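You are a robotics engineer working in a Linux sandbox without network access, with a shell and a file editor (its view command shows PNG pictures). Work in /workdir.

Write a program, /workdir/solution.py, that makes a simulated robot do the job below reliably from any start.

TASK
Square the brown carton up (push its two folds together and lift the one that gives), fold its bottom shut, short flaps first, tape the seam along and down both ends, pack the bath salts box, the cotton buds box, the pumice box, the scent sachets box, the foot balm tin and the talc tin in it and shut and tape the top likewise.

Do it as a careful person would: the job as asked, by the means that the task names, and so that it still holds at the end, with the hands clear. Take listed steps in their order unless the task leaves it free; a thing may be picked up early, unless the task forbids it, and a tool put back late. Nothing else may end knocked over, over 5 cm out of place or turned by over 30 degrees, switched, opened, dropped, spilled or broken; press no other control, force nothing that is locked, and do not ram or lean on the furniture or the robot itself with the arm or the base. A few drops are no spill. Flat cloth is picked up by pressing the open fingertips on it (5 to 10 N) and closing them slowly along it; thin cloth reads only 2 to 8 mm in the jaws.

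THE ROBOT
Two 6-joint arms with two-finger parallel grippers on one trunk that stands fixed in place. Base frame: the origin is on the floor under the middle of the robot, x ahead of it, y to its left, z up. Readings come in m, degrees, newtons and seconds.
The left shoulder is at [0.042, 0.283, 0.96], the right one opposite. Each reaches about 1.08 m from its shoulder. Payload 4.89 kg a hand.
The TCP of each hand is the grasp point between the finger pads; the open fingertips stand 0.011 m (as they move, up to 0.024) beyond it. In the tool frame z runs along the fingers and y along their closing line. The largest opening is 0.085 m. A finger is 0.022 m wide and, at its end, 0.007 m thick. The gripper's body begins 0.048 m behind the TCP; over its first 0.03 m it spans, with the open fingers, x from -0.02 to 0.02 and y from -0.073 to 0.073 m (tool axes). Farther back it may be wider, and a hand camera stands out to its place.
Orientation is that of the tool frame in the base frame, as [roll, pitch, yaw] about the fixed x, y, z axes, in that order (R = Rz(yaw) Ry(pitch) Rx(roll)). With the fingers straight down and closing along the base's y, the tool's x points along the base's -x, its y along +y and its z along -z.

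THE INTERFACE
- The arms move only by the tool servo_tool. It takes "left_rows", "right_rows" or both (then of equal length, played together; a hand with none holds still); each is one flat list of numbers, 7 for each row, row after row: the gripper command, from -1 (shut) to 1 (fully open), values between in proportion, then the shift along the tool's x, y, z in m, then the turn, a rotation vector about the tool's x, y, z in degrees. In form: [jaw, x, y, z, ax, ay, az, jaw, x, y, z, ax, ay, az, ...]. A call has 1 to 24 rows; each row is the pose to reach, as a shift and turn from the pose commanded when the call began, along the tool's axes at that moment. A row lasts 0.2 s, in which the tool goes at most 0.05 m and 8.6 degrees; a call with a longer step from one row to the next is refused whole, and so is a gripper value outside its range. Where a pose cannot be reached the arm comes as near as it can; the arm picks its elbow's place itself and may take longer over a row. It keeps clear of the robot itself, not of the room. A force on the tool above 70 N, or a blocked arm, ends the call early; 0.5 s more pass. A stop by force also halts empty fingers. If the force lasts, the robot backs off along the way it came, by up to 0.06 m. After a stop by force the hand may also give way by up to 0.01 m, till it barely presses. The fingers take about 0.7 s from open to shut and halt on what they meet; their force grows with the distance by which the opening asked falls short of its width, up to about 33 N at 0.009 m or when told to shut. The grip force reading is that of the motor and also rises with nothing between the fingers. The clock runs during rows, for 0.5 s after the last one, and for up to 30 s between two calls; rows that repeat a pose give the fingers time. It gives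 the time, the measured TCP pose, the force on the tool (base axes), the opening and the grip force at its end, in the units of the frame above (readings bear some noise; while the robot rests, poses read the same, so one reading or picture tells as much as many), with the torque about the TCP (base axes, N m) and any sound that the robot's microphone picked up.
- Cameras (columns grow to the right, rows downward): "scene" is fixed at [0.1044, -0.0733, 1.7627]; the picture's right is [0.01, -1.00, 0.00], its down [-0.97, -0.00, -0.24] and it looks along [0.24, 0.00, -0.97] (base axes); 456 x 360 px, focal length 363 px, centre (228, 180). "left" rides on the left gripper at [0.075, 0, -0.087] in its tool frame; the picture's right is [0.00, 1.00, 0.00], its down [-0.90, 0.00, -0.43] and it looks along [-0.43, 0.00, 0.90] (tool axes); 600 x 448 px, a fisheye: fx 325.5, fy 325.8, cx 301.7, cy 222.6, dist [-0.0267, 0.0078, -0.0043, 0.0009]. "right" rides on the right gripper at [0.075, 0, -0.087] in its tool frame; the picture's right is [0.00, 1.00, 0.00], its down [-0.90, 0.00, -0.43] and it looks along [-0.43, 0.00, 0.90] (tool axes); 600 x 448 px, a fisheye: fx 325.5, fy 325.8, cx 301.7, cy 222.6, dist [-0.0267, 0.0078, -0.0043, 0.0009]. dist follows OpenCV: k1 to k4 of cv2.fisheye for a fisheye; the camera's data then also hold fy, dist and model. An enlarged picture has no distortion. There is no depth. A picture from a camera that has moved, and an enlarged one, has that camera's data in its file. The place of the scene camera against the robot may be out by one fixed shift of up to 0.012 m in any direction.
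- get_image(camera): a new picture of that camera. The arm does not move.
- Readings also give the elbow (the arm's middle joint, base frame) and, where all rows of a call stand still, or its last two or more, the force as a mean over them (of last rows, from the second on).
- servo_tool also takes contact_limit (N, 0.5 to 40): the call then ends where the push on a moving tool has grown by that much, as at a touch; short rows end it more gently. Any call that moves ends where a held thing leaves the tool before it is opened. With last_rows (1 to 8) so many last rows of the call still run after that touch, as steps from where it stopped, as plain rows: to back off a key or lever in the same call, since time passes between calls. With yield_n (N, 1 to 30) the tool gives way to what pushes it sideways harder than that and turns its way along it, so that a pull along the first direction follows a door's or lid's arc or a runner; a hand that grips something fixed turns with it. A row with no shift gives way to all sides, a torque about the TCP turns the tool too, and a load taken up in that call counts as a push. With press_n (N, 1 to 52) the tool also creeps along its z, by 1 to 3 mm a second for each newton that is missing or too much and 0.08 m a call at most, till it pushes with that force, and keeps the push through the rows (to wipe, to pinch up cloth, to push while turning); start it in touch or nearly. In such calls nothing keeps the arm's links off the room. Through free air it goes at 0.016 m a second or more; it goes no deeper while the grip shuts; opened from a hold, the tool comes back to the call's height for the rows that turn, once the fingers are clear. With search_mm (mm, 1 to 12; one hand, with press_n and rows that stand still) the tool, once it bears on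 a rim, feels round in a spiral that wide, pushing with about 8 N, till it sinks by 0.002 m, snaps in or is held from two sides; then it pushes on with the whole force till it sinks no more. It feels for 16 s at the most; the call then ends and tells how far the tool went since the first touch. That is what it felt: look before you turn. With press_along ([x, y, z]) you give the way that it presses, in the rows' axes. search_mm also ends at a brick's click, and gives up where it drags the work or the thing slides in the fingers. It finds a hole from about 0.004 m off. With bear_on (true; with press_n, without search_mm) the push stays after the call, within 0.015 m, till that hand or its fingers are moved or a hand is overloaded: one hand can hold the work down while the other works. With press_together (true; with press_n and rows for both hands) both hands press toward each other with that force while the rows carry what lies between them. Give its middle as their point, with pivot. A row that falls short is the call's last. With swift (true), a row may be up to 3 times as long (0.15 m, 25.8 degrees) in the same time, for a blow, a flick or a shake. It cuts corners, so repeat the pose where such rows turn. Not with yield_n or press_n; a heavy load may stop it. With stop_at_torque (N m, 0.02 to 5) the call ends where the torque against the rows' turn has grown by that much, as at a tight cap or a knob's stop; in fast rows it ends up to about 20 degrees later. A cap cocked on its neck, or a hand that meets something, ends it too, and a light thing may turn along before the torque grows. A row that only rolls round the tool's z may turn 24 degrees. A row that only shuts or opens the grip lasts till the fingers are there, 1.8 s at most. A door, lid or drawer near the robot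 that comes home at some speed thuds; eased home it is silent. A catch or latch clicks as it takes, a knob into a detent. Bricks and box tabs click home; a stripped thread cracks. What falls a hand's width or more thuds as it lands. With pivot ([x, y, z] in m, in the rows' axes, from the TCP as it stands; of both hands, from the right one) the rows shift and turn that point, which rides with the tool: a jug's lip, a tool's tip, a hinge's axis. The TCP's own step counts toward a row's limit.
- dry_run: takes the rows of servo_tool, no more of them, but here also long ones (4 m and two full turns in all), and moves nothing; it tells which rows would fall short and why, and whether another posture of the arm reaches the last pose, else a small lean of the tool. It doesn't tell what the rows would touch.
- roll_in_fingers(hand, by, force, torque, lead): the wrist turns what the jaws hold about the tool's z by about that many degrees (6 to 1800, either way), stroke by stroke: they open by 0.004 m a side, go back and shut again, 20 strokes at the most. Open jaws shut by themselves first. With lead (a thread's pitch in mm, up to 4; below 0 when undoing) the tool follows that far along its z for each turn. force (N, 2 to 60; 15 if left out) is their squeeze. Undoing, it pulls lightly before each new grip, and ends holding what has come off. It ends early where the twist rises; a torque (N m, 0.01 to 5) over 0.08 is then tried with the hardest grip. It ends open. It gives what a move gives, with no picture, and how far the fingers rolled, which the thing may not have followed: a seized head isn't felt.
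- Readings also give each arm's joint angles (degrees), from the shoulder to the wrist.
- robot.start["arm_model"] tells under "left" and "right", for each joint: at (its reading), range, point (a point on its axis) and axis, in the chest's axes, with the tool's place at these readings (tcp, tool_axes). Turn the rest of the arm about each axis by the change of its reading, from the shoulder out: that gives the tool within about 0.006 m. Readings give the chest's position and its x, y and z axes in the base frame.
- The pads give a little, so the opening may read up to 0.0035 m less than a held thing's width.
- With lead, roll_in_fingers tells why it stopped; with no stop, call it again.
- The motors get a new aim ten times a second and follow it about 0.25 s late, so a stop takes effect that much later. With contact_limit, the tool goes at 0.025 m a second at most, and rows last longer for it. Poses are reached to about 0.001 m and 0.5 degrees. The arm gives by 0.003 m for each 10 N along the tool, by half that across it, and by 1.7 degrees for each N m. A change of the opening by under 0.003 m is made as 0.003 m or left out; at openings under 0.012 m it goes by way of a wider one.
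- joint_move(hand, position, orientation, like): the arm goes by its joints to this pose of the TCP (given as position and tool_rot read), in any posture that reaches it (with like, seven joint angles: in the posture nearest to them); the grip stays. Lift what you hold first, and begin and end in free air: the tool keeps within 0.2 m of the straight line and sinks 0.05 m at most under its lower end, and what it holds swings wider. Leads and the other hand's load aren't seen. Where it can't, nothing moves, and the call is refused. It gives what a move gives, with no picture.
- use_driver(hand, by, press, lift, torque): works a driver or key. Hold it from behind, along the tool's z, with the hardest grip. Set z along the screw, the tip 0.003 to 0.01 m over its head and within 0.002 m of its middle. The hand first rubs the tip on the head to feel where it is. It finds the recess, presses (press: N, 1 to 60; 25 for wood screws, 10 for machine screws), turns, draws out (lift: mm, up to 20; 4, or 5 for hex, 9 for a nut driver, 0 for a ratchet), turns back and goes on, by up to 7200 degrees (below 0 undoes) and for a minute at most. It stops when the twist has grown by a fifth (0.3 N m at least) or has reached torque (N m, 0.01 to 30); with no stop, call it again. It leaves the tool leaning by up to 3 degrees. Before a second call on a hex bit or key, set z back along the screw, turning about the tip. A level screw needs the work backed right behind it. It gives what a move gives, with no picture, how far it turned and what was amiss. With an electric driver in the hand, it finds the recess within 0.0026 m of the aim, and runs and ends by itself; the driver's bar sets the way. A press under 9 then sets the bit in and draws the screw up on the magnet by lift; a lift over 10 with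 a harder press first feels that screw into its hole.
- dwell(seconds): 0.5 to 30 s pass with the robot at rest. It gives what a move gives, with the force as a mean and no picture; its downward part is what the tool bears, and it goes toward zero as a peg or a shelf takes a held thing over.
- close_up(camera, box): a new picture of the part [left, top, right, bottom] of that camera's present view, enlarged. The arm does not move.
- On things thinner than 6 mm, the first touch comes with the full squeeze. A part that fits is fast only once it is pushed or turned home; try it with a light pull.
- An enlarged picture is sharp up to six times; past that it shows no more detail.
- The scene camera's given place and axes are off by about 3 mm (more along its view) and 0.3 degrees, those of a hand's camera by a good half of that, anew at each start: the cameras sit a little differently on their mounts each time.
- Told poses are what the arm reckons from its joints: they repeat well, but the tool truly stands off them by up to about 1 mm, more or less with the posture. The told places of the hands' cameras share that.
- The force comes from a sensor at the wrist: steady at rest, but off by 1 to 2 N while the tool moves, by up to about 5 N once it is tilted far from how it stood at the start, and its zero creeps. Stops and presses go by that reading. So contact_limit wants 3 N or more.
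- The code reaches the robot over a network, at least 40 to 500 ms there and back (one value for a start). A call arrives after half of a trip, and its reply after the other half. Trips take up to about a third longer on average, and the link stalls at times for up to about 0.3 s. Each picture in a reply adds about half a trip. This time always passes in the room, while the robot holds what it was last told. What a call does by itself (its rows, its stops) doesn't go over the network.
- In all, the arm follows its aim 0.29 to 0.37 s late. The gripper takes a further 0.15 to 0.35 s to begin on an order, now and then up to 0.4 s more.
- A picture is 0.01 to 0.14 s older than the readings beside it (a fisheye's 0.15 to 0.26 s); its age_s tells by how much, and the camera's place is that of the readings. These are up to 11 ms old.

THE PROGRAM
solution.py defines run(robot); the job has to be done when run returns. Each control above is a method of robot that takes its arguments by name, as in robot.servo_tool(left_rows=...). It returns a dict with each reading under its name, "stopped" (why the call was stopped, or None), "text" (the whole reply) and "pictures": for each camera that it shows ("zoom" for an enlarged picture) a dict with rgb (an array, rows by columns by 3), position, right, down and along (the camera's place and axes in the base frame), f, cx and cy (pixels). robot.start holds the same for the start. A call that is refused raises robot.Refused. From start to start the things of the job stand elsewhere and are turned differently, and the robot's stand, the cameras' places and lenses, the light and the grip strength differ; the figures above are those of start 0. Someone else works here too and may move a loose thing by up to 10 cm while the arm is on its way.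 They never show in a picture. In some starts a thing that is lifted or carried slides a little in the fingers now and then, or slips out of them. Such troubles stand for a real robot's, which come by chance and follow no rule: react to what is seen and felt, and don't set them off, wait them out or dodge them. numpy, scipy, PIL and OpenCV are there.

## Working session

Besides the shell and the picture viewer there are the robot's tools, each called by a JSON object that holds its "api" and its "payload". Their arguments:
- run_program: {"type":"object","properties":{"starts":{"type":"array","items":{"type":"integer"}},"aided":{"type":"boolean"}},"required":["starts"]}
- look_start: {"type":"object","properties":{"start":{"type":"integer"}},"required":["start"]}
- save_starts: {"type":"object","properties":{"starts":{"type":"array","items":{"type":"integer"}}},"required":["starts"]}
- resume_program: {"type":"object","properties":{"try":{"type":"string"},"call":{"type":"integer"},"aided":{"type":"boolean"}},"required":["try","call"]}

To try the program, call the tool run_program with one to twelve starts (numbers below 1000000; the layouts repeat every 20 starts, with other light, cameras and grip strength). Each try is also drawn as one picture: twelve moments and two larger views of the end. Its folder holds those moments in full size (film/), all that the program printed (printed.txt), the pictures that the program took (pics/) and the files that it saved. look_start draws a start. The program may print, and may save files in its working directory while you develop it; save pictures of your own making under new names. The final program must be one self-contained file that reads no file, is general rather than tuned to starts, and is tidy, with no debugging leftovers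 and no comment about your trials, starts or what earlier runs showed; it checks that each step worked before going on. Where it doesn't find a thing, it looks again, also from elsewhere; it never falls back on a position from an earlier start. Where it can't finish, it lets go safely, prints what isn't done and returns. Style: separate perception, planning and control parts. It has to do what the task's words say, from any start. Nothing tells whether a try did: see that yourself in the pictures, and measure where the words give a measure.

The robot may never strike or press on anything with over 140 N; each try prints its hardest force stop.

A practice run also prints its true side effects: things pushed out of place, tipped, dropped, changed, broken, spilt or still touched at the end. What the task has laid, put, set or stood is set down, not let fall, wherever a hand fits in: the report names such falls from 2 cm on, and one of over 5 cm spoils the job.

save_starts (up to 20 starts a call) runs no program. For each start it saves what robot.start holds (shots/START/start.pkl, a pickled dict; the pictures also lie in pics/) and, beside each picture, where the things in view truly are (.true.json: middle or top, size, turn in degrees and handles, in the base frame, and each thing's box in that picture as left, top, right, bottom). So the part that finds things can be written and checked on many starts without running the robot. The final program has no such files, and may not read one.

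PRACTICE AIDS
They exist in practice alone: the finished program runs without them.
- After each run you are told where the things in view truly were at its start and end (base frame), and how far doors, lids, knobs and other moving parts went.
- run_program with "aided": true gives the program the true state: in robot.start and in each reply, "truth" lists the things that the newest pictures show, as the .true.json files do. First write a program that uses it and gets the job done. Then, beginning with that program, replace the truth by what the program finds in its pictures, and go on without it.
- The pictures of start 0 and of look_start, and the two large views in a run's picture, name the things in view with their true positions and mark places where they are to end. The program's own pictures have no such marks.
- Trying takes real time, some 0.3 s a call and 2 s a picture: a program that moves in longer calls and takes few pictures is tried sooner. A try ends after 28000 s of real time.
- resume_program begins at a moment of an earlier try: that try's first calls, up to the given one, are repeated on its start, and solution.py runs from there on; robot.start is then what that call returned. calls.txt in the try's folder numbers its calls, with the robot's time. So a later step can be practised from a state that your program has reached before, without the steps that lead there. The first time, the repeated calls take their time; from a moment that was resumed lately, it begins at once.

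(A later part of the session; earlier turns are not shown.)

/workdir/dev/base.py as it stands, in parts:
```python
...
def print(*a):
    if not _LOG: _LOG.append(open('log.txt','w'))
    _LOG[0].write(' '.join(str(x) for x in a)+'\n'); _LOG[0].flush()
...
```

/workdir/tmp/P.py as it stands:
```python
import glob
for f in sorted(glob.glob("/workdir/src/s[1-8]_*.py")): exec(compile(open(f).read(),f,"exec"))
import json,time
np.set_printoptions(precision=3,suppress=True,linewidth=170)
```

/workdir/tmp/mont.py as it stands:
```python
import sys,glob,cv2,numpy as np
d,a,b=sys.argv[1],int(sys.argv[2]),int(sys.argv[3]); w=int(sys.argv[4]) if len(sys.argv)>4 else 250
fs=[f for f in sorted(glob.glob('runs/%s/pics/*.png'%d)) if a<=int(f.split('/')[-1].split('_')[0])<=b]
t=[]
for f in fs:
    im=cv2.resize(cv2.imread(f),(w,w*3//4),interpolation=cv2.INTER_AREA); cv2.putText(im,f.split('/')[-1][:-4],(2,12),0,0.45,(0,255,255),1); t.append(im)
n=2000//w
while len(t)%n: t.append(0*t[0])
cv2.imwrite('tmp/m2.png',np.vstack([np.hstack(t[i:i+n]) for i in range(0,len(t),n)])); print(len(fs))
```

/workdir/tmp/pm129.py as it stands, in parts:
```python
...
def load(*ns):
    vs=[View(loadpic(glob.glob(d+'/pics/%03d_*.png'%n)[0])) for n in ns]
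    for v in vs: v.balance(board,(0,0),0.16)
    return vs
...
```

```bash
cd /workdir && sed -n 330,732p src/s8_job.py
```

```text
        self.scene.confirm_carton()

    def forces(self):
        return {hand: self.rig.force(hand) for hand in HANDS}

    def squeeze(self, free):
        """How hard the hands push toward each other, given what they read in free air."""
        inward = unit(self.rig.tool("right")[:3, 3] - self.rig.tool("left")[:3, 3])
        return np.mean([SIDE[hand] * (free[hand] - self.rig.force(hand)) @ inward for hand in HANDS])

    def take_up(self, name, hand, load, put_back):
        del self.scene.frames[name]
        self.held = Held(name, hand, put_back)
        self.rig.loads[hand], self.rig.on_edge = load, name == GUN

    def let_go(self, opening):
        hand, self.held = self.held.hand, None
        self.rig.loads[hand], self.rig.on_edge = None, False
        self.rig.grip(hand, opening)

    def put_down(self, opening, rise):
        """Lower what is held till it is felt to stand, let go and rise."""
        rig, hand = self.rig, self.held.hand
        rig.play([{hand: moved(rig.aim[hand], -2 * HOVER * Z)}], step=0.002, touch=3.5)
        self.let_go(opening)
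        rig.play([{hand: moved(rig.aim[hand], rise * Z)}], step=0.02)

    # ---- What the coming steps need

    def deepest_fold(self):
        """How far the short flaps can be bent in, so that they spring back no more than need be."""
        return 112 if self.packed else 142

    def closing_steps(self):
        boxes = self.scene.boxes(CARTON, *(GOODS if self.scene.carton.bottom[1] else ()))
        return [Step(MOUTH, [[short_flaps_option(0, self.deepest_fold())]], boxes),
                Step(MOUTH, [LONG_FLAPS_OPTIONS], boxes),
                Step(MOUTH @ STROKE, taping_parts(self.gun_grip), boxes, self.gun_step().spaces)]

    def gun_places(self):
        return [self.scene.frames[GUN], *self.homes.values()]

    def gun_step(self):
        spaces = [box for place in self.gun_places() for box in gun_hand_spaces(place) + rigid_boxes(GUN, place)]
        return Step(pose(), [], [], spaces)

    def waiting(self):
        return [name for name in GOODS if name not in self.packed]

    def packing_step(self):
        waiting = self.waiting()
        elbow_room = [Box(box.frame, box.half + (0.08, 0.08, 0))
                      for name in waiting for box in rigid_boxes(name, self.scene.frames[name])]
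        parts = [place_options(name, "right", self.packed + waiting[:index]) for index, name in enumerate(waiting)]
        return Step(pose(), parts, self.scene.boxes(CARTON), elbow_room)

    def turning_step(self, carton, sense):
        end = carton._replace(roll=carton.roll + sense)
        parts = [[carry_option(carton, end, {hand: style}) for style in clasp_styles(carton, sense, hand)]
                 for hand in HANDS]
        return Step(np.linalg.inv(carton.frame()), parts, self.scene.boxes(CARTON))

    def make_way(self, steps):
        """Shift the carton if the first of the coming steps lacks room where it stands."""
        carton, scene = self.scene.carton, self.scene
        room = step_room([carton], steps[0])[0]
        if room < ENOUGH:
            least = max(0.0, room + 0.003)
            _, place, styles = plan_carry(carton, carton, steps, scene.board, scene.boxes(CARTON), least)
            if place:
                self.carry(place, styles)

    # ---- The steps

    def survey(self):
        self.scene.survey()
        self.fit_gun_grip(FLAT)

    def square(self):
        """Slide the flat carton to where both hands fit beside it, and open it."""
        scene = self.scene
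        if scene.carton:
            return
        for attempt in range(TRIES + 1):
            scene.locate(FLAT)
            flat = scene.frames[FLAT]
            option = squaring_option(self.fold_hands(flat))
            shift, _ = plan_slide(flat, FLAT_FACES, [option], scene.board, scene.boxes(FLAT))
            roomy = choose(flat, [option], scene.boxes(FLAT))[1] >= ENOUGH
            if roomy or attempt == TRIES or np.abs(shift).max() < 0.005:
                break
            self.drag(FLAT, shift)
        _, beside, *phases = self.approach(self.pick_option(flat, [option], FLAT), flat)
        if self.rig.play(beside, step=0.005, rest=2, touch=6) or not scene.confirm(FLAT, "scene"):
            raise Setback("the flat carton has moved")
        self.bend_up(flat, *phases)

    def square_again(self):
        """Bend up a carton that lies far out of square, or first make room for that."""
        rig, scene = self.rig, self.scene
        flat, opened = scene.carton.flat(), 90 - scene.carton.skew
        option = squaring_option(self.fold_hands(flat), opened)
        if choose(flat, [option], scene.boxes(CARTON))[1] > 0:
            _, beside, *phases = self.approach(option, flat)
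            self.come_beside(beside)
            return self.bend_up(flat, *phases)
        option = self.pick_option(flat, [shoving_option(self.fold_hands(flat)[0], opened)], CARTON)
        _, beside, push, leave = self.approach(option, flat)
        self.come_beside(beside)
        rig.play(push, step=0.006, touch=8)
        rig.play(leave)
        scene.locate_carton()

    def fold_hands(self, flat):
        """The hand at the fold that gives, and the other."""
        return HANDS if (np.linalg.inv(self.scene.board) @ flat)[1, 0] > 0 else HANDS[::-1]

    def bend_up(self, flat, push, lift, lower, leave):
        """Push the folds together and lift the one that gives."""
        rig, scene, free = self.rig, self.scene, self.forces()
        rig.play(push, step=0.005, rest=2)
        if not scene.carton and self.squeeze(free) < 3:
            raise Setback("the folds are not between the hands")
        roll = -90 * int(SIDE[self.fold_hands(flat)[0]])
        scene.frames.pop(FLAT, None)
        scene.carton = scene.carton or Carton.lying(flat, roll, FLAT_SKEW)
        scene.expect(Carton.lying(flat, roll, USUAL_SKEW))
        rig.play(lift + lower)
        rig.play(leave, step=0.012)
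        scene.locate_carton()

    def drag(self, name, shift):
        """Press on a thing and slide it over the board."""
        rig, frame = self.rig, self.scene.frames[name]
        option = self.pick_option(frame, drag_options(name, shift), name)
        _, [touch], _, _ = self.approach(option, frame)
        hand, = option.bends
        free = rig.force(hand)
        rig.play([raised(touch, 0.008)], step=0.015)
        if not rig.play([raised(touch, -0.008)], step=0.002, touch=4):
            raise Setback(f"the {name} is not felt")
        rig.bear(hand, DRAG_FORCE[name] + free[2])
        rig.play([{hand: moved(rig.aim[hand], frame[:3, :3] @ shift)}], step=0.006, rest=1)
        self.scene.frames[name] = frame @ pose(shift)
        rig.back_off(hand, 0.04 * Z)

    def turn(self, roll, steps):
        """Roll the carton about its seam, a quarter at a time, toward a place that suits the coming steps."""
        scene = self.scene
        for _ in range(5):
            carton = scene.carton
            missing = (roll - carton.roll) % 360
            if not missing:
                return
            if carton.skew > MOST_SKEW:
                self.square_again()
                continue
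            senses, plans = {90: (90,), 180: (90, -90), 270: (-90,)}[missing], []
            for sense in senses:
                end = carton._replace(roll=carton.roll + sense)
                coming = [self.turning_step(end, sense)] if missing == 180 else steps
                plans.append(plan_carry(carton, end, coming, scene.board, scene.boxes(CARTON)))
            _, place, styles = max(plans, key=lambda plan: plan[0])
            if place:
                self.carry(place, styles)
            else:
                self.make_way([self.turning_step(carton, senses[0])])
        raise Setback("there is no room to turn the carton, or it does not stay turned")

    def carry(self, end, styles):
        """Clasp the carton by its end walls and set it down as end stands."""
        rig, scene, start = self.rig, self.scene, self.scene.carton
        count = int(max(abs(end.roll - start.roll) / 5, *np.divide(apart(start.frame(), end.frame()), (0.012, 4)))) + 1
        self.come_beside(self.approach(carry_option(start, end, styles), pose())[1])
        free, squeeze = self.forces(), 0.002
        for _ in range(7):
            _, _, hold, carry, lower, let_go, leave = carry_option(start, end, styles, squeeze, count).phases
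            rig.play(hold, step=0.005, rest=2)
            missing = CLASP_FORCE - self.squeeze(free)
            if abs(missing) < 3:
                break
            squeeze += 0.0002 * missing
        else:
            raise Setback("the carton is not between the hands")
        scene.expect(end)
        rig.play(carry)
        rig.play(lower, step=0.002)
        rig.play(let_go, step=0.006)
        rig.play(leave)
        scene.locate_carton()

    def fold_short_flaps(self):
        rig, scene = self.rig, self.scene
        self.make_way(self.closing_steps())
        carton, deepest = scene.carton, self.deepest_fold()
        option = short_flaps_option(-carton.skew if carton.roll % 360 else carton.skew, deepest)
        _, beside, fold, leave = self.approach(self.pick_option(carton.mouth(), [option], CARTON), carton.mouth())
        self.come_beside(beside)
        if rig.play(fold, touch=30):
            raise Setback("the short flaps jam")
        scene.expect(carton.folded(deepest * SPRING_BACK, 0)._replace(skew=0))
        rig.play(leave)
        scene.locate_carton()
        if not scene.carton.upper()[0]:
            raise Setback("the short flaps stand up again")

    def fold_long_flaps(self):
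        rig, scene = self.rig, self.scene
        self.make_way(self.closing_steps()[1:])
        carton = scene.carton
        option = self.pick_option(carton.mouth(), LONG_FLAPS_OPTIONS, CARTON, own=solid(MOUTH))
        _, keep, pinch, fold, cross, push, let_go, press, _ = self.approach(option, carton.mouth())
        scene.confirm_carton()
        if rig.play(keep, step=0.012, touch=35):
            raise Setback("the short flaps do not go down")
        rig.play(pinch, rest=4)
        jammed = rig.play(fold, step=0.01, touch=30) or rig.play(cross, step=0.02, rest=2)
        keeper, = press[0]
        free = rig.force(keeper)
        if (jammed or rig.play(push, step=0.01, touch=30) or rig.play(let_go, step=0.02)
                or rig.play(press, step=0.01, touch=35)):
            raise Setback("the long flaps jam")
        rig.bear(keeper, HOLD_FORCE + free[2])
        scene.expect(carton.folded(85, AJAR))
        rig.back_off(keeper, 0.08 * Z)
        scene.locate_carton()
        if not scene.carton.upper()[1]:
            raise Setback("the long flaps stand up again")

    def tape(self):
        """Lay a strip over the upper seam and see that it covers it; if not, the step's next try lays another."""
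        scene = self.scene
        if scene.carton.upper()[1] < 90:
            self.set_right(GUN)
            self.fit_gun_grip(CARTON)
            self.make_way(self.closing_steps()[2:])
            frame = scene.carton.mouth() @ STROKE
            _, holders, braces = taping_parts(self.gun_grip)
            holder, brace = (self.pick_option(frame, options, CARTON, GUN, own=solid(MOUTH))
                             for options in (holders, braces))
            self.take_gun()
            self.lay_strip(frame, holder, brace)
            self.empty_hands()
        views = scene.locate_carton()
        if scene.carton.upper()[1] < 90 or not scene.taped(views):
            scene.carton, self.misses = scene.carton.folded(85, AJAR), self.misses + 1
            raise Setback("the tape does not cover the seam and both ends")
        self.misses = 0

    def fit_gun_grip(self, *without):
        self.gun_grip, room = plan_gun_grip(self.gun_places(), self.scene.boxes(GUN, *without))
        return room

    def make_gun_room(self):
        """Shift the carton if it is in the way; tells whether the hand can now take the gun."""
        self.make_way([self.gun_step()])
        return self.fit_gun_grip() > 0

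    def take_gun(self):
        """Take the gun by its handle and note how it sits in the fingers."""
        rig, scene = self.rig, self.scene
        option = self.pick_option(scene.frames[GUN], gun_options(self.gun_grip, scene.frames[GUN]), GUN)
        self.approach(option, scene.frames[GUN])
        if not scene.confirm(GUN, "left"):
            raise Setback("the gun has moved")
        place = scene.frames[GUN]
        _, at, tip, lifted = (within(place, phase) for phase in option.phases)
        rig.play([{"left": moved(at[0]["left"], 0.03 * place[:3, 2])}], step=0.02)
        if rig.play(at, step=0.005, touch=8):
            raise Setback("something is in the way at the gun's handle")
        rig.grip("left", 0.0)
        view = View(rig.picture("left"))
        self.gauge = Gauge(view, rig.tool("left") @ self.gun_grip)
        if abs(rig.opening("left") - HANDLE_WIDTH) > 0.003 or self.gauge.slide(view)[0, 3] > MOVED:
            rig.grip("left", 0.055)
            raise Setback("the handle is not well in the fingers")
        home = self.homes.setdefault(GUN, place)
        self.take_up(GUN, "left", option.load, lambda: self.put_gun_down(filter(upright, (home, place))))
        rig.play(tip)
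        rig.play(lifted, step=0.015)

    def gun_as_held(self):
        """The gun's frame in the hand, with any slide since it was taken."""
        return self.gun_grip @ self.gauge.slide(View(self.rig.picture("left")))

    def put_gun_down(self, places):
        """Lay the gun at the first of some places that the arm has room for."""
        rig, scene = self.rig, self.scene
        ways = [(place, *choose(place, gun_options(grip, place), scene.boxes()))
                for grip, place in product((self.gun_as_held(), self.gun_grip), places)]
        place, option, _ = max(ways, key=lambda way: min(way[2], 0.001))
        _, _, tip, lifted = option.phases
        tip = within(place, [raised(row, 0.003) for row in tip[::-1]])
        self.approach(option._replace(phases=[lifted]), place)
        rig.play(tip[:1], step=0.015)
        rig.play(tip)
        self.put_down(0.055, 0.07)
        scene.frames[GUN] = place

    def hold_down(self, frame, key):
        """Bring the right hand down on the flaps and leave it pressing."""
        free = self.rig.force("right")
        if self.rig.play(within(frame, [{"right": key}]), step=0.012, touch=35):
            raise Setback("the flaps do not go down")
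        self.rig.bear("right", HOLD_FORCE + free[2])

    def lay_strip(self, frame, holder, brace):
        """One strip, from low on the first end wall over the seam and down the other end wall."""
        rig, scene = self.rig, self.scene
        self.approach(holder, frame)
        roller = Roller(rig, frame @ pose(ASIDE[self.misses % len(ASIDE)] * Y), self.gun_as_held())
        if np.greater(apart(self.gun_grip, roller.in_hand), (0.02, 9)).any():
            raise Setback("the gun has slid too far in the fingers")
        scene.confirm_carton()
        self.hold_down(frame, holder.style)
        roller.land(FIRST_WALL[0], START_FORCE * X)
        roller.press(FIRST_WALL, START_FORCE * X)
        roller.go(FIRST_CORNER)
        roller.land(EARLY_SEAM[0], -TOP_FORCE * Z)
        roller.press(EARLY_SEAM, -TOP_FORCE * Z)
        rig.back_off("right", 0.06 * Z)
        ready, shut = moved(brace.style, 0.05 * Z), scene.carton.folded(90, 90)
        rig.travel({"right": inverse("right", frame @ ready.tool, brace.bends["right"])},
                   scene.boxes(CARTON) + [shut.box()], {"right": ready.opening})
        self.hold_down(frame, brace.style)
        roller.press(LATE_SEAM[:-1], -TOP_FORCE * Z)
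        roller.refit()
        roller.press(LATE_SEAM[-1:], -TOP_FORCE * Z)
        roller.offset = roller.offset * X
        roller.go(SECOND_CORNER)
        roller.land(SECOND_WALL[0], -END_FORCE * X)
        roller.press(SECOND_WALL, -END_FORCE * X)
        roller.go(TEARING, touch=None)
        scene.expect(shut)
        rig.back_off("right", 0.05 * Z)

    def packing_plan(self, name):
        scene = self.scene
        return plan_packing(name, scene.frames[name], scene.carton, self.packed, scene.boxes(CARTON, name))

    def pack_one(self):
        """Pack the next good that the fingers have room to take."""
        rig, scene = self.rig, self.scene
        self.make_way([self.packing_step()])
        name = max(self.waiting(),
                   key=lambda name: (min(self.packing_plan(name)[2], 0.004), abs(slot(name, self.packed).side)))
        place, between = self.take_good(name), not slot(name, self.packed).side
        hand, = place.bends
        phases = self.approach(place, scene.carton.frame())
        ready, low, over, _ = (moved(row[hand], opening=rig.aim[hand].opening) for [row] in phases)
        scene.confirm_carton()
        for shift in np.outer((0, 0.006, -0.006), scene.carton.frame()[:3, 0]):
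            rig.play([{hand: moved(ready, shift + (rig.aim[hand].tool - ready.tool)[2, 3] * Z)}], step=0.005)
            rig.play([{hand: moved(low, shift)}], step=0.005, touch=5)
            short = (rig.aim[hand].tool - low.tool)[2, 3]
            if short < 0.005:
                break
            rig.back_off(hand, HOVER * Z)
        else:
            raise Setback(f"the {name} does not go down into the carton")
        rig.play([{hand: moved(over, shift * between + 3 * short * Z)}], step=0.003, touch=5)
        if not rig.holds(hand):
            raise Setback(f"the {name} has slipped out of the fingers")
        self.put_down(GOODS[name].size[1] + 0.008, (ready.tool - low.tool)[2, 3])
        self.packed.append(name)

    def take_good(self, name):
        """Pick a good up; gives the option for placing it."""
        rig, scene, (_, width, height) = self.rig, self.scene, GOODS[name].size
        for _ in range(TRIES):
            pick, place, room = self.packing_plan(name)
            if room <= 0:
                raise Setback(f"there is no room to take the {name}")
            hand, = pick.bends
            self.approach(pick, scene.frames[name])
            if scene.confirm(name, hand):
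                break
            self.set_right(name)
        else:
            raise Setback(f"the {name} does not stay in its place")
        home = scene.frames[name]
        ready, [at], _ = (within(home, phase) for phase in pick.phases)
        rig.play(ready + [raised(at, height)], step=0.02)
        if rig.play([at], step=0.005, touch=6):
            raise Setback(f"something is in the way at the {name}")
        rig.grip(hand, width - 0.004)
        if not rig.holds(hand):
            rig.grip(hand, at[hand].opening)
            raise Setback(f"the {name} is not in the fingers")

        def put_back():
            self.approach(pick, home)
            rig.play([{hand: moved(at[hand], HOVER * Z, rig.aim[hand].opening)}], step=0.005, touch=5)
            self.put_down(at[hand].opening, 0.07)
            scene.frames[name] = home

        self.take_up(name, hand, carried(np.linalg.inv(pick.style.tool), good_balls(name)), put_back)
        rig.play([{hand: moved(rig.aim[hand], 0.07 * Z)}], step=0.015)
        return place


def run(robot):
    Job(robot).run()
```

```bash
cd /workdir && cat src/s4_arm.py | sed -n 90,170p; cat tmp/pm129.py; echo ------; cat tmp/pm129b.py; ls runs/074_start124 runs/074_start124/pics | head -30
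```

```text
    link = np.linspace(knuckle, (half + 0.023, tip - 0.051), 3)
    balls = [(0, 0, -0.16, 0.039), (0, 0, -0.125, 0.039), (0.08, 0, -0.1, 0.021), (0.052, 0, -0.117, 0.01),
             (-0.04, 0, -0.095, 0.018), (-0.04, 0, -0.112, 0.018), (0, 0.02, -0.078, 0.021), (0, -0.02, -0.078, 0.021)]
    balls += [(x, side * y, z, 0.008) for x in (-0.008, 0.008) for side in (1, -1) for y, z in link]
    balls += [(x, side * (half + y), tip - back, r) for x in (-0.005, 0.005) for side in (1, -1)
              for y, back, r in ((0.0065, 0.034, 0.007), (0.0065, 0.019, 0.007), (0.004, 0.005, 0.005))]
    return np.array(balls)


def carried(frames, balls):
    """Balls, given as x, y, z and radius, as some frames carry them."""
    points = apply(frames, balls[..., :3])
    return np.concatenate([points, np.broadcast_to(balls[..., 3:], points.shape[:-1] + (1,))], -1)


def box_gap(balls, boxes):
    """Least gap between a set of balls and some boxes, for each row of balls."""
    gap = np.full(balls.shape[:-2], np.inf)
    for box in boxes:
        over = np.abs(apply(np.linalg.inv(box.frame), balls[..., :3])) - box.half
        distance = np.linalg.norm(np.maximum(over, 0), axis=-1) + np.minimum(over.max(-1), 0)
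        gap = np.minimum(gap, (distance - balls[..., 3]).min(-1, initial=np.inf))
    return gap


def ball_gap(first, second):
    """Least gap between two sets of balls, for each row of them."""
    first, second = np.float32(first), np.float32(second)
    a, b = first[..., :3], second[..., :3]
    square = (a * a).sum(-1)[..., None] + (b * b).sum(-1)[..., None, :] - 2 * a @ np.swapaxes(b, -1, -2)
    return (np.sqrt(np.maximum(square, 0)) - first[..., 3:] - second[..., None, :, 3]).min((-1, -2))


class Arm:
    """One arm in a number of postures, as balls. A load is given as balls in the tool's axes."""

    def __init__(self, hand, joints, openings, load=None):
        tools, links, self.hull = forward(hand, np.nan_to_num(joints))
        self.joints, self.tools = joints, tools
        self.links = np.concatenate([
            np.insert(np.moveaxis(np.linspace(start, end, count), 0, -2), 3, radius + LINK_MARGIN, -1)
            for start, end, radius, count in links], -2)
        self.end = carried(tools, np.array([hand_balls(round(opening, 3)) for opening in np.ravel(openings).tolist()]))
        self.body = np.concatenate([self.links, self.end[:, PALM]], -2)
        if load is not None:
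            self.end = np.concatenate([self.end, carried(tools, load)], -2)
        self.balls = np.concatenate([self.links, self.end], -2)
        self.wide = carried(tools, hand_balls(MOST_OPEN))

    def gap(self, other):
        """The robot itself takes its fingers for open and its upper arms for boxes."""
        gaps = [ball_gap(self.balls, other.balls)]
        for one, two in ((self, other), (other, self)):
            gaps += [ball_gap(one.wide, two.links), box_gap(one.links[:, FROM_ELBOW], [two.hull]),
                     box_gap(one.wide, [two.hull]) - LINK_MARGIN]
        return np.minimum.reduce(gaps)

    def own_room(self):
        """Clearance from its joints' limits, from itself and from the trunk."""
        return np.minimum.reduce([
            joint_room(self.joints),
            ball_gap(self.end, self.links[:, :35]) + LINK_MARGIN,       # hand and arm
            ball_gap(self.links[:, 35:], self.links[:, :13]),           # wrist and shoulder
            box_gap(self.balls[:, FROM_ELBOW], TRUNK)])


def level_room(balls):
    """Clearance from the level of the board."""
    return (balls[..., 2] - balls[..., 3]).min(-1) - BOARD_Z


def behind(board, frames):
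    """The space behind the work, with the leaflet and the worktop at the left, but not where a good stands."""
    places = [y for frame in frames for x, y in [(np.linalg.inv(board) @ frame)[:2, 3]] if x > BOARD_HALF[0] and y < 0]
    ends = np.array([max(places, default=-0.52) + 0.06, 0.2])
    middle, half = board @ pose(ends.mean() * Y), np.ptp(ends) / 2
    return [Box(middle @ pose((0.2425, 0, 0.1245)) @ turned(Y, 27) @ pose(0.04 * X), np.array([0.04, half, 0.149])),
            Box(middle @ pose((0.38, 0, 0.122)), np.array([0.07, half, 0.135])),
            Box(board @ pose((0.625, 0.955, -0.09)), np.array([0.4, 0.5, 0.2]))]


exec(open('tmp/pt.py').read())
d='runs/074_start129'
board,frames,c,_,g,packed,_=pickle.load(open('runs/075_start129/state1.pkl','rb'))
class R:
    start=pickle.load(open('shots/0/start.pkl','rb'))
job=Job(R); sc=job.scene; sc.board,sc.frames,sc.places,job.gun_grip=board,dict(frames),g[3],g[0]
def load(*ns):
    vs=[View(loadpic(glob.glob(d+'/pics/%03d_*.png'%n)[0])) for n in ns]
    for v in vs: v.balance(board,(0,0),0.16)
    return vs
print('board',board[:2,3],yaw_of(board)); FL=[]
if __name__=='__main__':
  for n in (14,29,44,59):
    vs=load(n,n+1); f=search_flat(vs,board,BOARD_HALF); flat=giving_fold_ahead(vs,f.thing); FL.append(flat)
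    option=squaring_option(job.fold_hands(flat))
    shift,w=plan_slide(flat,FLAT_FACES,[option],board,sc.boxes(FLAT))
    print(n,'%.2f'%f.support,flat[:2,3],'%.1f'%yaw_of(flat),'room %.1f'%(1e3*choose(flat,[option],sc.boxes(FLAT))[1]),'shift',flat[:3,:3]@shift,'%.1f'%(w*1e3),'then room %.1f'%(1e3*choose(flat@pose(shift),[option],sc.boxes(FLAT))[1]))
  c=Carton.lying(flat,-90,22); CS=[]
  for n in (75,91):
    f=find_carton(load(n,n+1),c); print(n,f.support,np.array(f.thing[:4])); CS.append(tuple(f.thing))
  pickle.dump((FL,CS),open('tmp/pm129.pkl','wb'))
------
__name__='x'
exec(open('tmp/pm129.py').read())
P=[pickle.load(open(f,'rb')) for f in sorted(glob.glob('runs/075_start129/v*.pkl'))[:7]]
pics=[loadpic(glob.glob(d+'/pics/%03d_*.png'%n)[0]) for n in (4,6,7,10,11,14,15)]
for p,q in zip(P,pics): print(np.array(p['picture']['position'])-q['position'])
it=iter(zip(pics,P))
def view(cam): q,p=next(it); return View(q,p['balls'])
job.rig.view=view; job.rig.play=lambda *a,**k:None; job.rig.travel=lambda *a,**k:None
_s=search
def search(*a):
    r=_s(*a); print(a[2],'%.2f %.2f'%(r.support,r.merit),r.thing[:3,3],yaw_of(r.thing)); return r
sc.survey(); print(sc.board[:2,3],yaw_of(sc.board))
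pickle.dump((sc.board,sc.frames),open('tmp/pm129b.pkl','wb'))
runs/074_start124:
calls.txt
faces.pkl
film
film.png
pics
printed.txt
solution.py

runs/074_start124/pics:
000_left.json
000_left.png
000_right.json
000_right.png
000_scene.json
000_scene.png
004_scene.json
004_scene.png
006_left.json
006_left.png
007_right.json
007_right.png
011_left.json
011_left.png
012_right.json
012_right.png
015_left.json
015_left.png
016_right.json
016_right.png
```

```bash
cd /workdir && cat tmp/pt.py; cat tmp/ed.py; cat build.py; cat dev/wrap.py; cat runs/074_start124/printed.txt; ls runs/074_start124/pics | grep png | sed -n 95,200p | tr '\n' ' '; nproc
```

```text
exec(open('tmp/P.py').read())
import pickle
L=json.load(open('tmp/layouts.json'))
def balls_of(r):
    out=[]
    for h in HANDS:
        a=Arm(h,np.delete(r[h+'_joint angles'],2),r[h+'_opening']); out+= [a.links,a.end]
    return np.concatenate(out)
def draw(view,faces,im=None,col=(0,255,0)):
    if im is None: im=np.nan_to_num(view.rgb[:,:,::-1],nan=60).astype(np.uint8).copy()
    for poly in view.project(outline(faces).reshape(len(faces),-1,3)): cv2.polylines(im,[np.int32(np.clip(poly,-3000,3000)*16)],True,col,1,cv2.LINE_AA,4)
    return im
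def loadpic(f):
    d=json.load(open(f[:-4]+'.json')); d['rgb']=cv2.imread(f)[:,:,::-1].copy(); return d
def err(frame,t,sym=180):
    return '%.0f,%.0f,%.1f'%((frame[0,3]-t['centre'][0])*1e3,(frame[1,3]-t['centre'][1])*1e3,(yaw_of(frame)-t['yaw']+sym/2)%sym-sym/2)
def sub(p,a,b,n=1):
    s=open(p).read(); assert s.count(a)>=1,(p,a); open(p,'w').write(s.replace(a,b) if n==0 else s.replace(a,b,n))
def cut(p,a,b,new):
    s=open(p).read(); i=s.index(a); j=s.index(b,i); open(p,'w').write(s[:i]+new+s[j:])
S1,S2,S3,S4,S5,S6,S7,S8=['/workdir/src/'+f for f in 's1_geom.py s2_things.py s3_see.py s4_arm.py s5_moves.py s6_plan.py s7_rig.py s8_job.py'.split()]
#!/usr/bin/env python3
"""build.py final | build.py [from=RUN:STEP,RUN:STEP] [last=N] [halt=0/1] [extra=file]"""
import sys,glob,base64,pickle,py_compile
src=''.join(open(f).read() for f in sorted(glob.glob('src/s[1-8]_*.py')))
if sys.argv[1:]!=['final']:
    a=dict(x.split('=') for x in sys.argv[1:]); states=[(0,0,None)]
    for f in a['from'].split(',') if 'from' in a else []:
        run,first=f.split(':'); d,=glob.glob('runs/%03d_*'%int(run)) if '_' not in run else ['runs/'+run]
        raw=open(f'{d}/state{first}.pkl','rb').read(); call=pickle.loads(raw)[-1]
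        t=[float(l.split()[1]) for l in open(d+'/calls.txt') if l.split()[0]==str(call)][0]
        states.append((t,int(first),base64.b64encode(raw).decode())); print('resume',d,'call',call)
    src+='\nLAST, HALT, STATES = %s, %s, %r\n'%(a.get('last',99),a.get('halt',0),states)+open('dev/wrap.py').read()
    if 'extra' in a: src+=open(a['extra']).read()
open('solution.py','w').write(src); py_compile.compile('solution.py')


# ---- development wrapper
import pickle, base64, sys, time, traceback, json
np.set_printoptions(precision=1, suppress=True, linewidth=200)
_log = open("log.txt", "w")
_job = None
def log(*a):
    _log.write("%d %.0f " % (Spy.calls, Spy.time) + " ".join(str(x) for x in a) + "\n"); _log.flush()
def mm(v): return np.round(np.asarray(v) * 1e3, 1)
class Spy:
    calls, time, truth, last = 0, 0, {}, None
    def __init__(s, robot): s.robot, s.start, s.Refused = robot, robot.start, robot.Refused
    def __getattr__(s, name):
        def call(**kw):
            r = getattr(s.robot, name)(**kw); Spy.calls += 1; Spy.time = r.get("time_s", Spy.time); Spy.last = r
            for t in r.get("truth") or []: Spy.truth[t["name"]] = dict(t, call=Spy.calls)
            for l in r["text"].split("\n"):
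                if not l.startswith(("left_", "right_", "time_s", "chest", "left joints", "right joints", "stops so far", "taken", "hardest press", "heard: rip")) or "snap" in l: log("  MSG", l[:230])
            return r
        return call
def caller():
    return "/".join(f.name for f in traceback.extract_stack()[:-2] if f.name not in ("_run_module_as_main", "_run_code", "run", "attempt", "<lambda>", "<module>", "_attempt", "_w", "<genexpr>"))[-45:]
_play = Rig.play
def play(self, rows, step=ROW_SHIFT, rest=0, touch=None):
    try: return _play(self, rows, step, rest, touch)
    finally:
        c = caller()
        if "follow" not in c:
            log(c, *["%s z%.0f e%.1f F%s T%s o%.1f g%.0f" % (h[0], self.tool(h)[2, 3] * 1e3, apart(self.tool(h), self.aim[h].tool)[0] * 1e3, self.force(h), np.round(np.array(self.reading[h + "_wrist_torque"]) * 10, 1), self.opening(h) * 1e3, self.reading[h + "_grasp_force"]) for h in HANDS if any(h in r for r in rows)])
Rig.play = play
_bear = Rig.bear
def bear(self, h, force):
    _bear(self, h, force); log(caller(), "bear z%.0f F%s T%s" % (self.tool(h)[2, 3] * 1e3, self.force(h), np.round(np.array(self.reading[h + "_wrist_torque"]) * 10, 1)))
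Rig.bear = bear
_follow = Rig.follow
def follow(self, path, openings):
    ok = _follow(self, path, openings)
    cross = [h for i, h in enumerate(HANDS) if path[:, i, 4].min() * path[:, i, 4].max() < 0]
    if not ok: log("  joints", np.array([self.joints(h) for h in HANDS]).ravel())
    if cross or not ok: log("  route", "ok" if ok else "OFF", "crossing", cross, np.array([self.joints(h) for h in HANDS]).ravel() - path[-1].ravel())
    return ok
Rig.follow = follow
_view = Rig.picture
def view(self, camera):
    v = _view(self, camera); sc = _job.scene; board = sc.board
    pickle.dump(dict(picture=Spy.last["pictures"][camera], balls=np.concatenate([self.arm(h).balls[0] for h in HANDS]), board=board, truth=Spy.last.get("truth"), who=caller(),
                     carton=tuple(sc.carton) if sc.carton else None, frames=dict(sc.frames), packed=list(_job.packed)), open("v%04d.pkl" % Spy.calls, "wb"))
    return v
Rig.picture = view
def true_carton():
    T = {k: v for k, v in Spy.truth.items() if v["call"] >= Spy.calls - 1}; g = lambda n: np.array(T["brown carton" + n]["centre"]) if "brown carton" + n in T else None
    s = ""
    for a, b in ((" left wall", " right wall"), ("", " back wall")):
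        if g(a) is not None and g(b) is not None: d = g(a) - g(b); s += " c%s dir %.1f" % (mm((g(a) + g(b)) / 2), np.degrees(np.arctan2(d[1], d[0])))
    return s + " " + " ".join("%s=%.0f" % ("".join({"back": "k", "bottom": "B"}.get(w, w[0]) for w in k.split()[2:]), v["now"]) for k, v in sorted(T.items()) if "now" in v and k.startswith("brown"))
def described(name, frame):
    t = Spy.truth.get("red tape gun" if name == GUN else name)
    s = "%s %s %.1f" % (name, mm(frame[:2, 3]), yaw_of(frame))
    return s + (" err %s %.1f" % (mm(frame[:2, 3] - t["centre"][:2]), (yaw_of(frame) - t["yaw"] + 90) % 180 - 90) if t else "")
def spy_on(name, say):
    inner = globals()[name]
    def _w(*a, **k):
        t0 = time.process_time(); r = inner(*a, **k); s = say(r, *a)
        if s: log(name, s, "(%.1fs)" % (time.process_time() - t0))
        return r
    globals()[name] = _w
spy_on("find_carton", lambda r, v, c, *a: "sup %.2f merit %.2f %s yaw %.1f skew %.1f roll %d %s %s moved %s | %s" % (r.support, r.merit, mm(r.thing[:2]), r.thing.yaw, r.thing.skew, c.roll, np.int32(c.top), np.int32(c.bottom), mm(np.subtract(r.thing[:2], c[:2])), true_carton()))
spy_on("search", lambda r, v, b, n, *a: "sup %.2f merit %.2f up %.2f %s" % (r.support, r.merit, r.thing[2, 2], described(n, r.thing)))
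spy_on("plan_carry", lambda r, *a: "None" if not r[1] else "%.0f %s %.0f roll %d %s" % (r[0] * 1e3, mm(r[1][:2]), r[1].yaw, r[1].roll, np.int32(list(r[2].values())).tolist()))
spy_on("plan_packing", lambda r, n, *a: "take_good" in caller() and "%s %s room %.0f lean %.0f" % (n, list(r[0].bends), r[2] * 1e3, np.degrees(np.arcsin(-r[0].style.tool[0, 2]))))
_slide = Gauge.slide
def slide(self, view):
    r = _slide(self, view); t = Spy.truth.get("red tape gun"); s = ""
    if t and t["call"] >= Spy.calls - 1:
        c, h = apply(np.linalg.inv(_job.rig.tool("left") @ _job.gun_grip), [t["centre"], t["handles"][0]]); s = "true du %.1f dw %.1f" % (c[0] * 1e3, 1e3 * (c[2] + (c[2] - h[2]) * 1.5))
    a, b = apply(r, [GUN_GRIP, GUN_ROLLER]) - [GUN_GRIP, GUN_ROLLER]
    log("gauge du %.1f dw %.1f %s" % (a[0] * 1e3, b[2] * 1e3, s))
    return r
Gauge.slide = slide
spy_on("tape_seen", lambda r, *a: str(np.round(r, 2).tolist()))
_near = Scene.near
def near(self, name, views):
    r = _near(self, name, views)
    if "review" not in caller(): log("near sup %.2f" % r.support, described(name, r.thing))
    return r
Scene.near = near
_review = Scene.review
def review(self, views):
    old = dict(self.frames); _review(self, views)
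    for n, f in self.frames.items():
        if f is not old[n]: log("REVIEW moved by", mm(f[:2, 3] - old[n][:2, 3]), described(n, f))
Scene.review = review
_clear = Job.get_clear
def get_clear(self):
    log("SETBACK", traceback.format_exc().splitlines()[-1], [f.name for f in traceback.extract_tb(sys.exc_info()[2])][1:])
    if HALT: raise SystemExit
    _clear(self)
Job.get_clear = get_clear
_attempt = Job.attempt
def attempt(self, step, n=[-1]):
    n[0] += 1; sc = self.scene
    _, FIRST, STATE = min(STATES, key=lambda s: abs(s[0] - self.rig.robot.start["time_s"]))
    if n[0] < FIRST: return None
    if n[0] == FIRST and STATE:
        sc.board, sc.frames, c, _, g, self.packed, Spy.calls = pickle.loads(base64.b64decode(STATE))
        sc.camera_error = g[1] * np.ones(3) * (np.ndim(g[1]) > 0)
        sc.carton = Carton(*c) if c else None; sc.places = dict(sc.frames)
        self.gun_grip = g[0]; self.homes = g[2] if isinstance(g[2], dict) else {} if g[2] is None else {GUN: g[2]}
        if len(g) > 3: sc.places = g[3]
        if sc.carton: sc.locate_carton()
    if self.gun_grip is not None: pickle.dump((sc.board, sc.frames, tuple(sc.carton) if sc.carton else None, None, (self.gun_grip, sc.camera_error, self.homes, sc.places), self.packed, Spy.calls), open("state%d.pkl" % n[0], "wb"))
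    log("=== STEP", n[0])
    if n[0] > LAST: raise SystemExit
    return _attempt(self, step)
Job.attempt = attempt
def run(robot):
    global _job
    _job = Job(Spy(robot))
    try: _job.run()
    except SystemExit: log("halted")
    except Exception: log(traceback.format_exc()); raise
def _spy_roller(name):
    inner = getattr(Roller, name)
    def _w(self, *a):
        try: return inner(self, *a)
        finally: log("  ROLLER", name, "offset", mm(self.offset))
    setattr(Roller, name, _w)
for _n in ("land", "press", "refit"): _spy_roller(_n)
Stopped: the pumice box is not to be seen. Not done: pack the goods; fold the top's short flaps; fold the top's long flaps; tape the top; put the tape gun back.
Not packed: pumice box, scent sachets box, foot balm tin, talc tin.
333_left.png 334_right.png 338_right.png 340_right.png 342_left.png 343_right.png 345_left.png 346_right.png 348_right.png 350_right.png 352_left.png 353_right.png 355_left.png 356_right.png 358_right.png 360_right.png 363_left.png 364_right.png 366_left.png 367_right.png 369_left.png 370_right.png 372_right.png 374_right.png 376_right.png 378_right.png 380_left.png 381_right.png 383_left.png 384_right.png 388_right.png 390_right.png 392_right.png 394_right.png 396_left.png 397_right.png 399_left.png 400_right.png 402_left.png 403_right.png 406_right.png 408_right.png 411_left.png 412_right.png 414_left.png 415_right.png 417_right.png 419_right.png 422_left.png 423_right.png 426_left.png 427_right.png 430_right.png 432_right.png 435_left.png 436_right.png 439_left.png 440_right.png 443_right.png 445_right.png 2
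```

View /workdir/runs/074_start124/film.png

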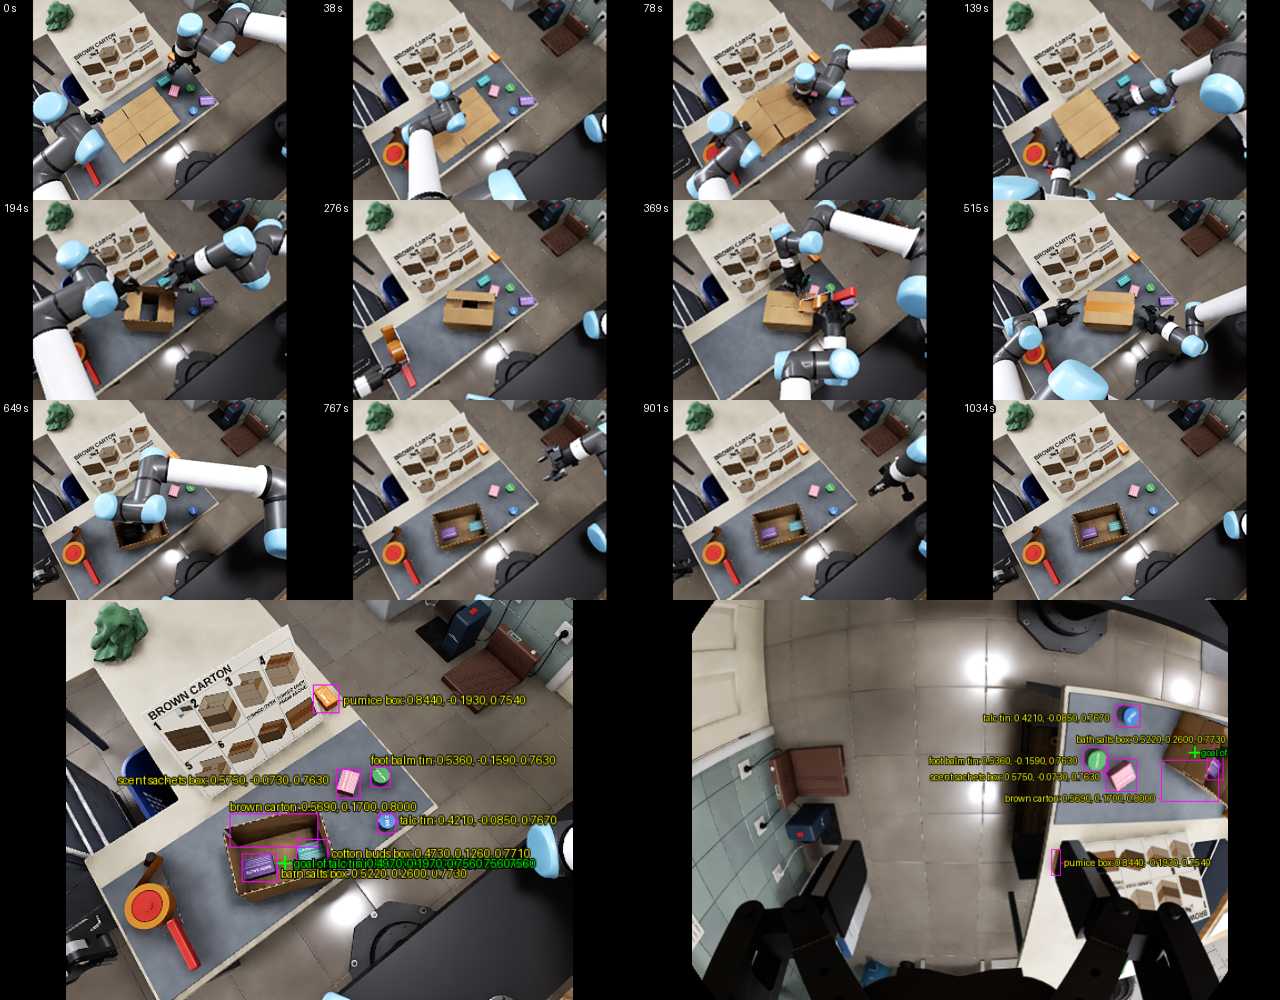

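```bash
cd /workdir && python3 tmp/mont.py 074_start124 333 360 400; cat tmp/P.py; ls runs | tail -40; python3 -c "
import json
L=json.load(open('tmp/layouts.json'))
print(type(L), (list(L.keys()) if isinstance(L,dict) else len(L)))
print(json.dumps(L['4'] if isinstance(L,dict) else L[4])[:1500])"
```

```text
16
import glob
for f in sorted(glob.glob("/workdir/src/s[1-8]_*.py")): exec(compile(open(f).read(),f,"exec"))
import json,time
np.set_printoptions(precision=3,suppress=True,linewidth=170)
061_start98
061_start99
062_start102
062_start96
062_start98
063_start102
064_start102
065_start102
066_start102
067_start102
068_start96
069_start96
070_start98
071_start108
071_start109
071_start110
071_start111
071_start112
071_start113
071_start114
071_start115
071_start116
071_start117
071_start118
071_start119
072_start113
073_start113
074_start120
074_start121
074_start122
074_start123
074_start124
074_start125
074_start126
074_start127
074_start128
074_start129
074_start130
074_start131
075_start129
<class 'dict'> ['0', '1', '2', '3', '4', '5', '6', '7', '8', '9', '10', '11', '12', '13', '14', '15', '16', '17', '18', '19']
{"brown carton": {"name": "brown carton", "centre": [0.545, 0.26, 0.75], "size": [0.22, 0.101, 0.004], "yaw": -90.0, "tilt": 0, "foot_top_z": [0.748, 0.751], "box": [110, 53, 250, 152]}, "bath salts box": {"name": "bath salts box", "centre": [0.421, -0.182, 0.766], "size": [0.078, 0.05, 0.036], "yaw": -122.0, "tilt": 0, "foot_top_z": [0.748, 0.784], "box": [-45, 63, -21, 109]}, "brown carton inside": {"name": "brown carton inside", "top": [0.5, 0.26, 0.826], "size": [0.208, 0.138], "yaw": -90.0}, "cotton buds box": {"name": "cotton buds box", "centre": [0.66, -0.063, 0.764], "size": [0.072, 0.046, 0.032], "yaw": -90.0, "tilt": 0, "foot_top_z": [0.748, 0.78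], "box": [-12, 187, 29, 221]}, "pumice box": {"name": "pumice box", "centre": [0.752, -0.21, 0.759], "size": [0.07, 0.044, 0.028], "yaw": 4.0, "tilt": 8, "foot_top_z": [0.74, 0.777], "box": [-29, 228, 3, 266]}, "scent sachets box": {"name": "scent sachets box", "centre": [0.575, -0.073, 0.763], "size": [0.064, 0.048, 0.03], "yaw": -54.0, "tilt": 0, "foot_top_z": [0.748, 0.778], "box": [-24, 127, 15, 184]}, "foot balm tin": {"name": "foot balm tin", "centre": [0.536, -0.159, 0.763], "size": [0.05, 0.05, 0.03], "yaw": 0.0, "tilt": 0, "foot_top_z": [0.748, 0.778], "box": [-46, 122, -17, 161]}, "talc tin": {"name": "talc tin", "centre": [0.421, -0.085, 0.767], "size": [0.044, 0.044, 0.038], "yaw": -34.0, "tilt": 0, "foot_top_z": [0.748, 0.786], "box": [-42, 40, 2, 97]}, "red tape gun": {"name": "red tape gun", "centre": [0.557,
```

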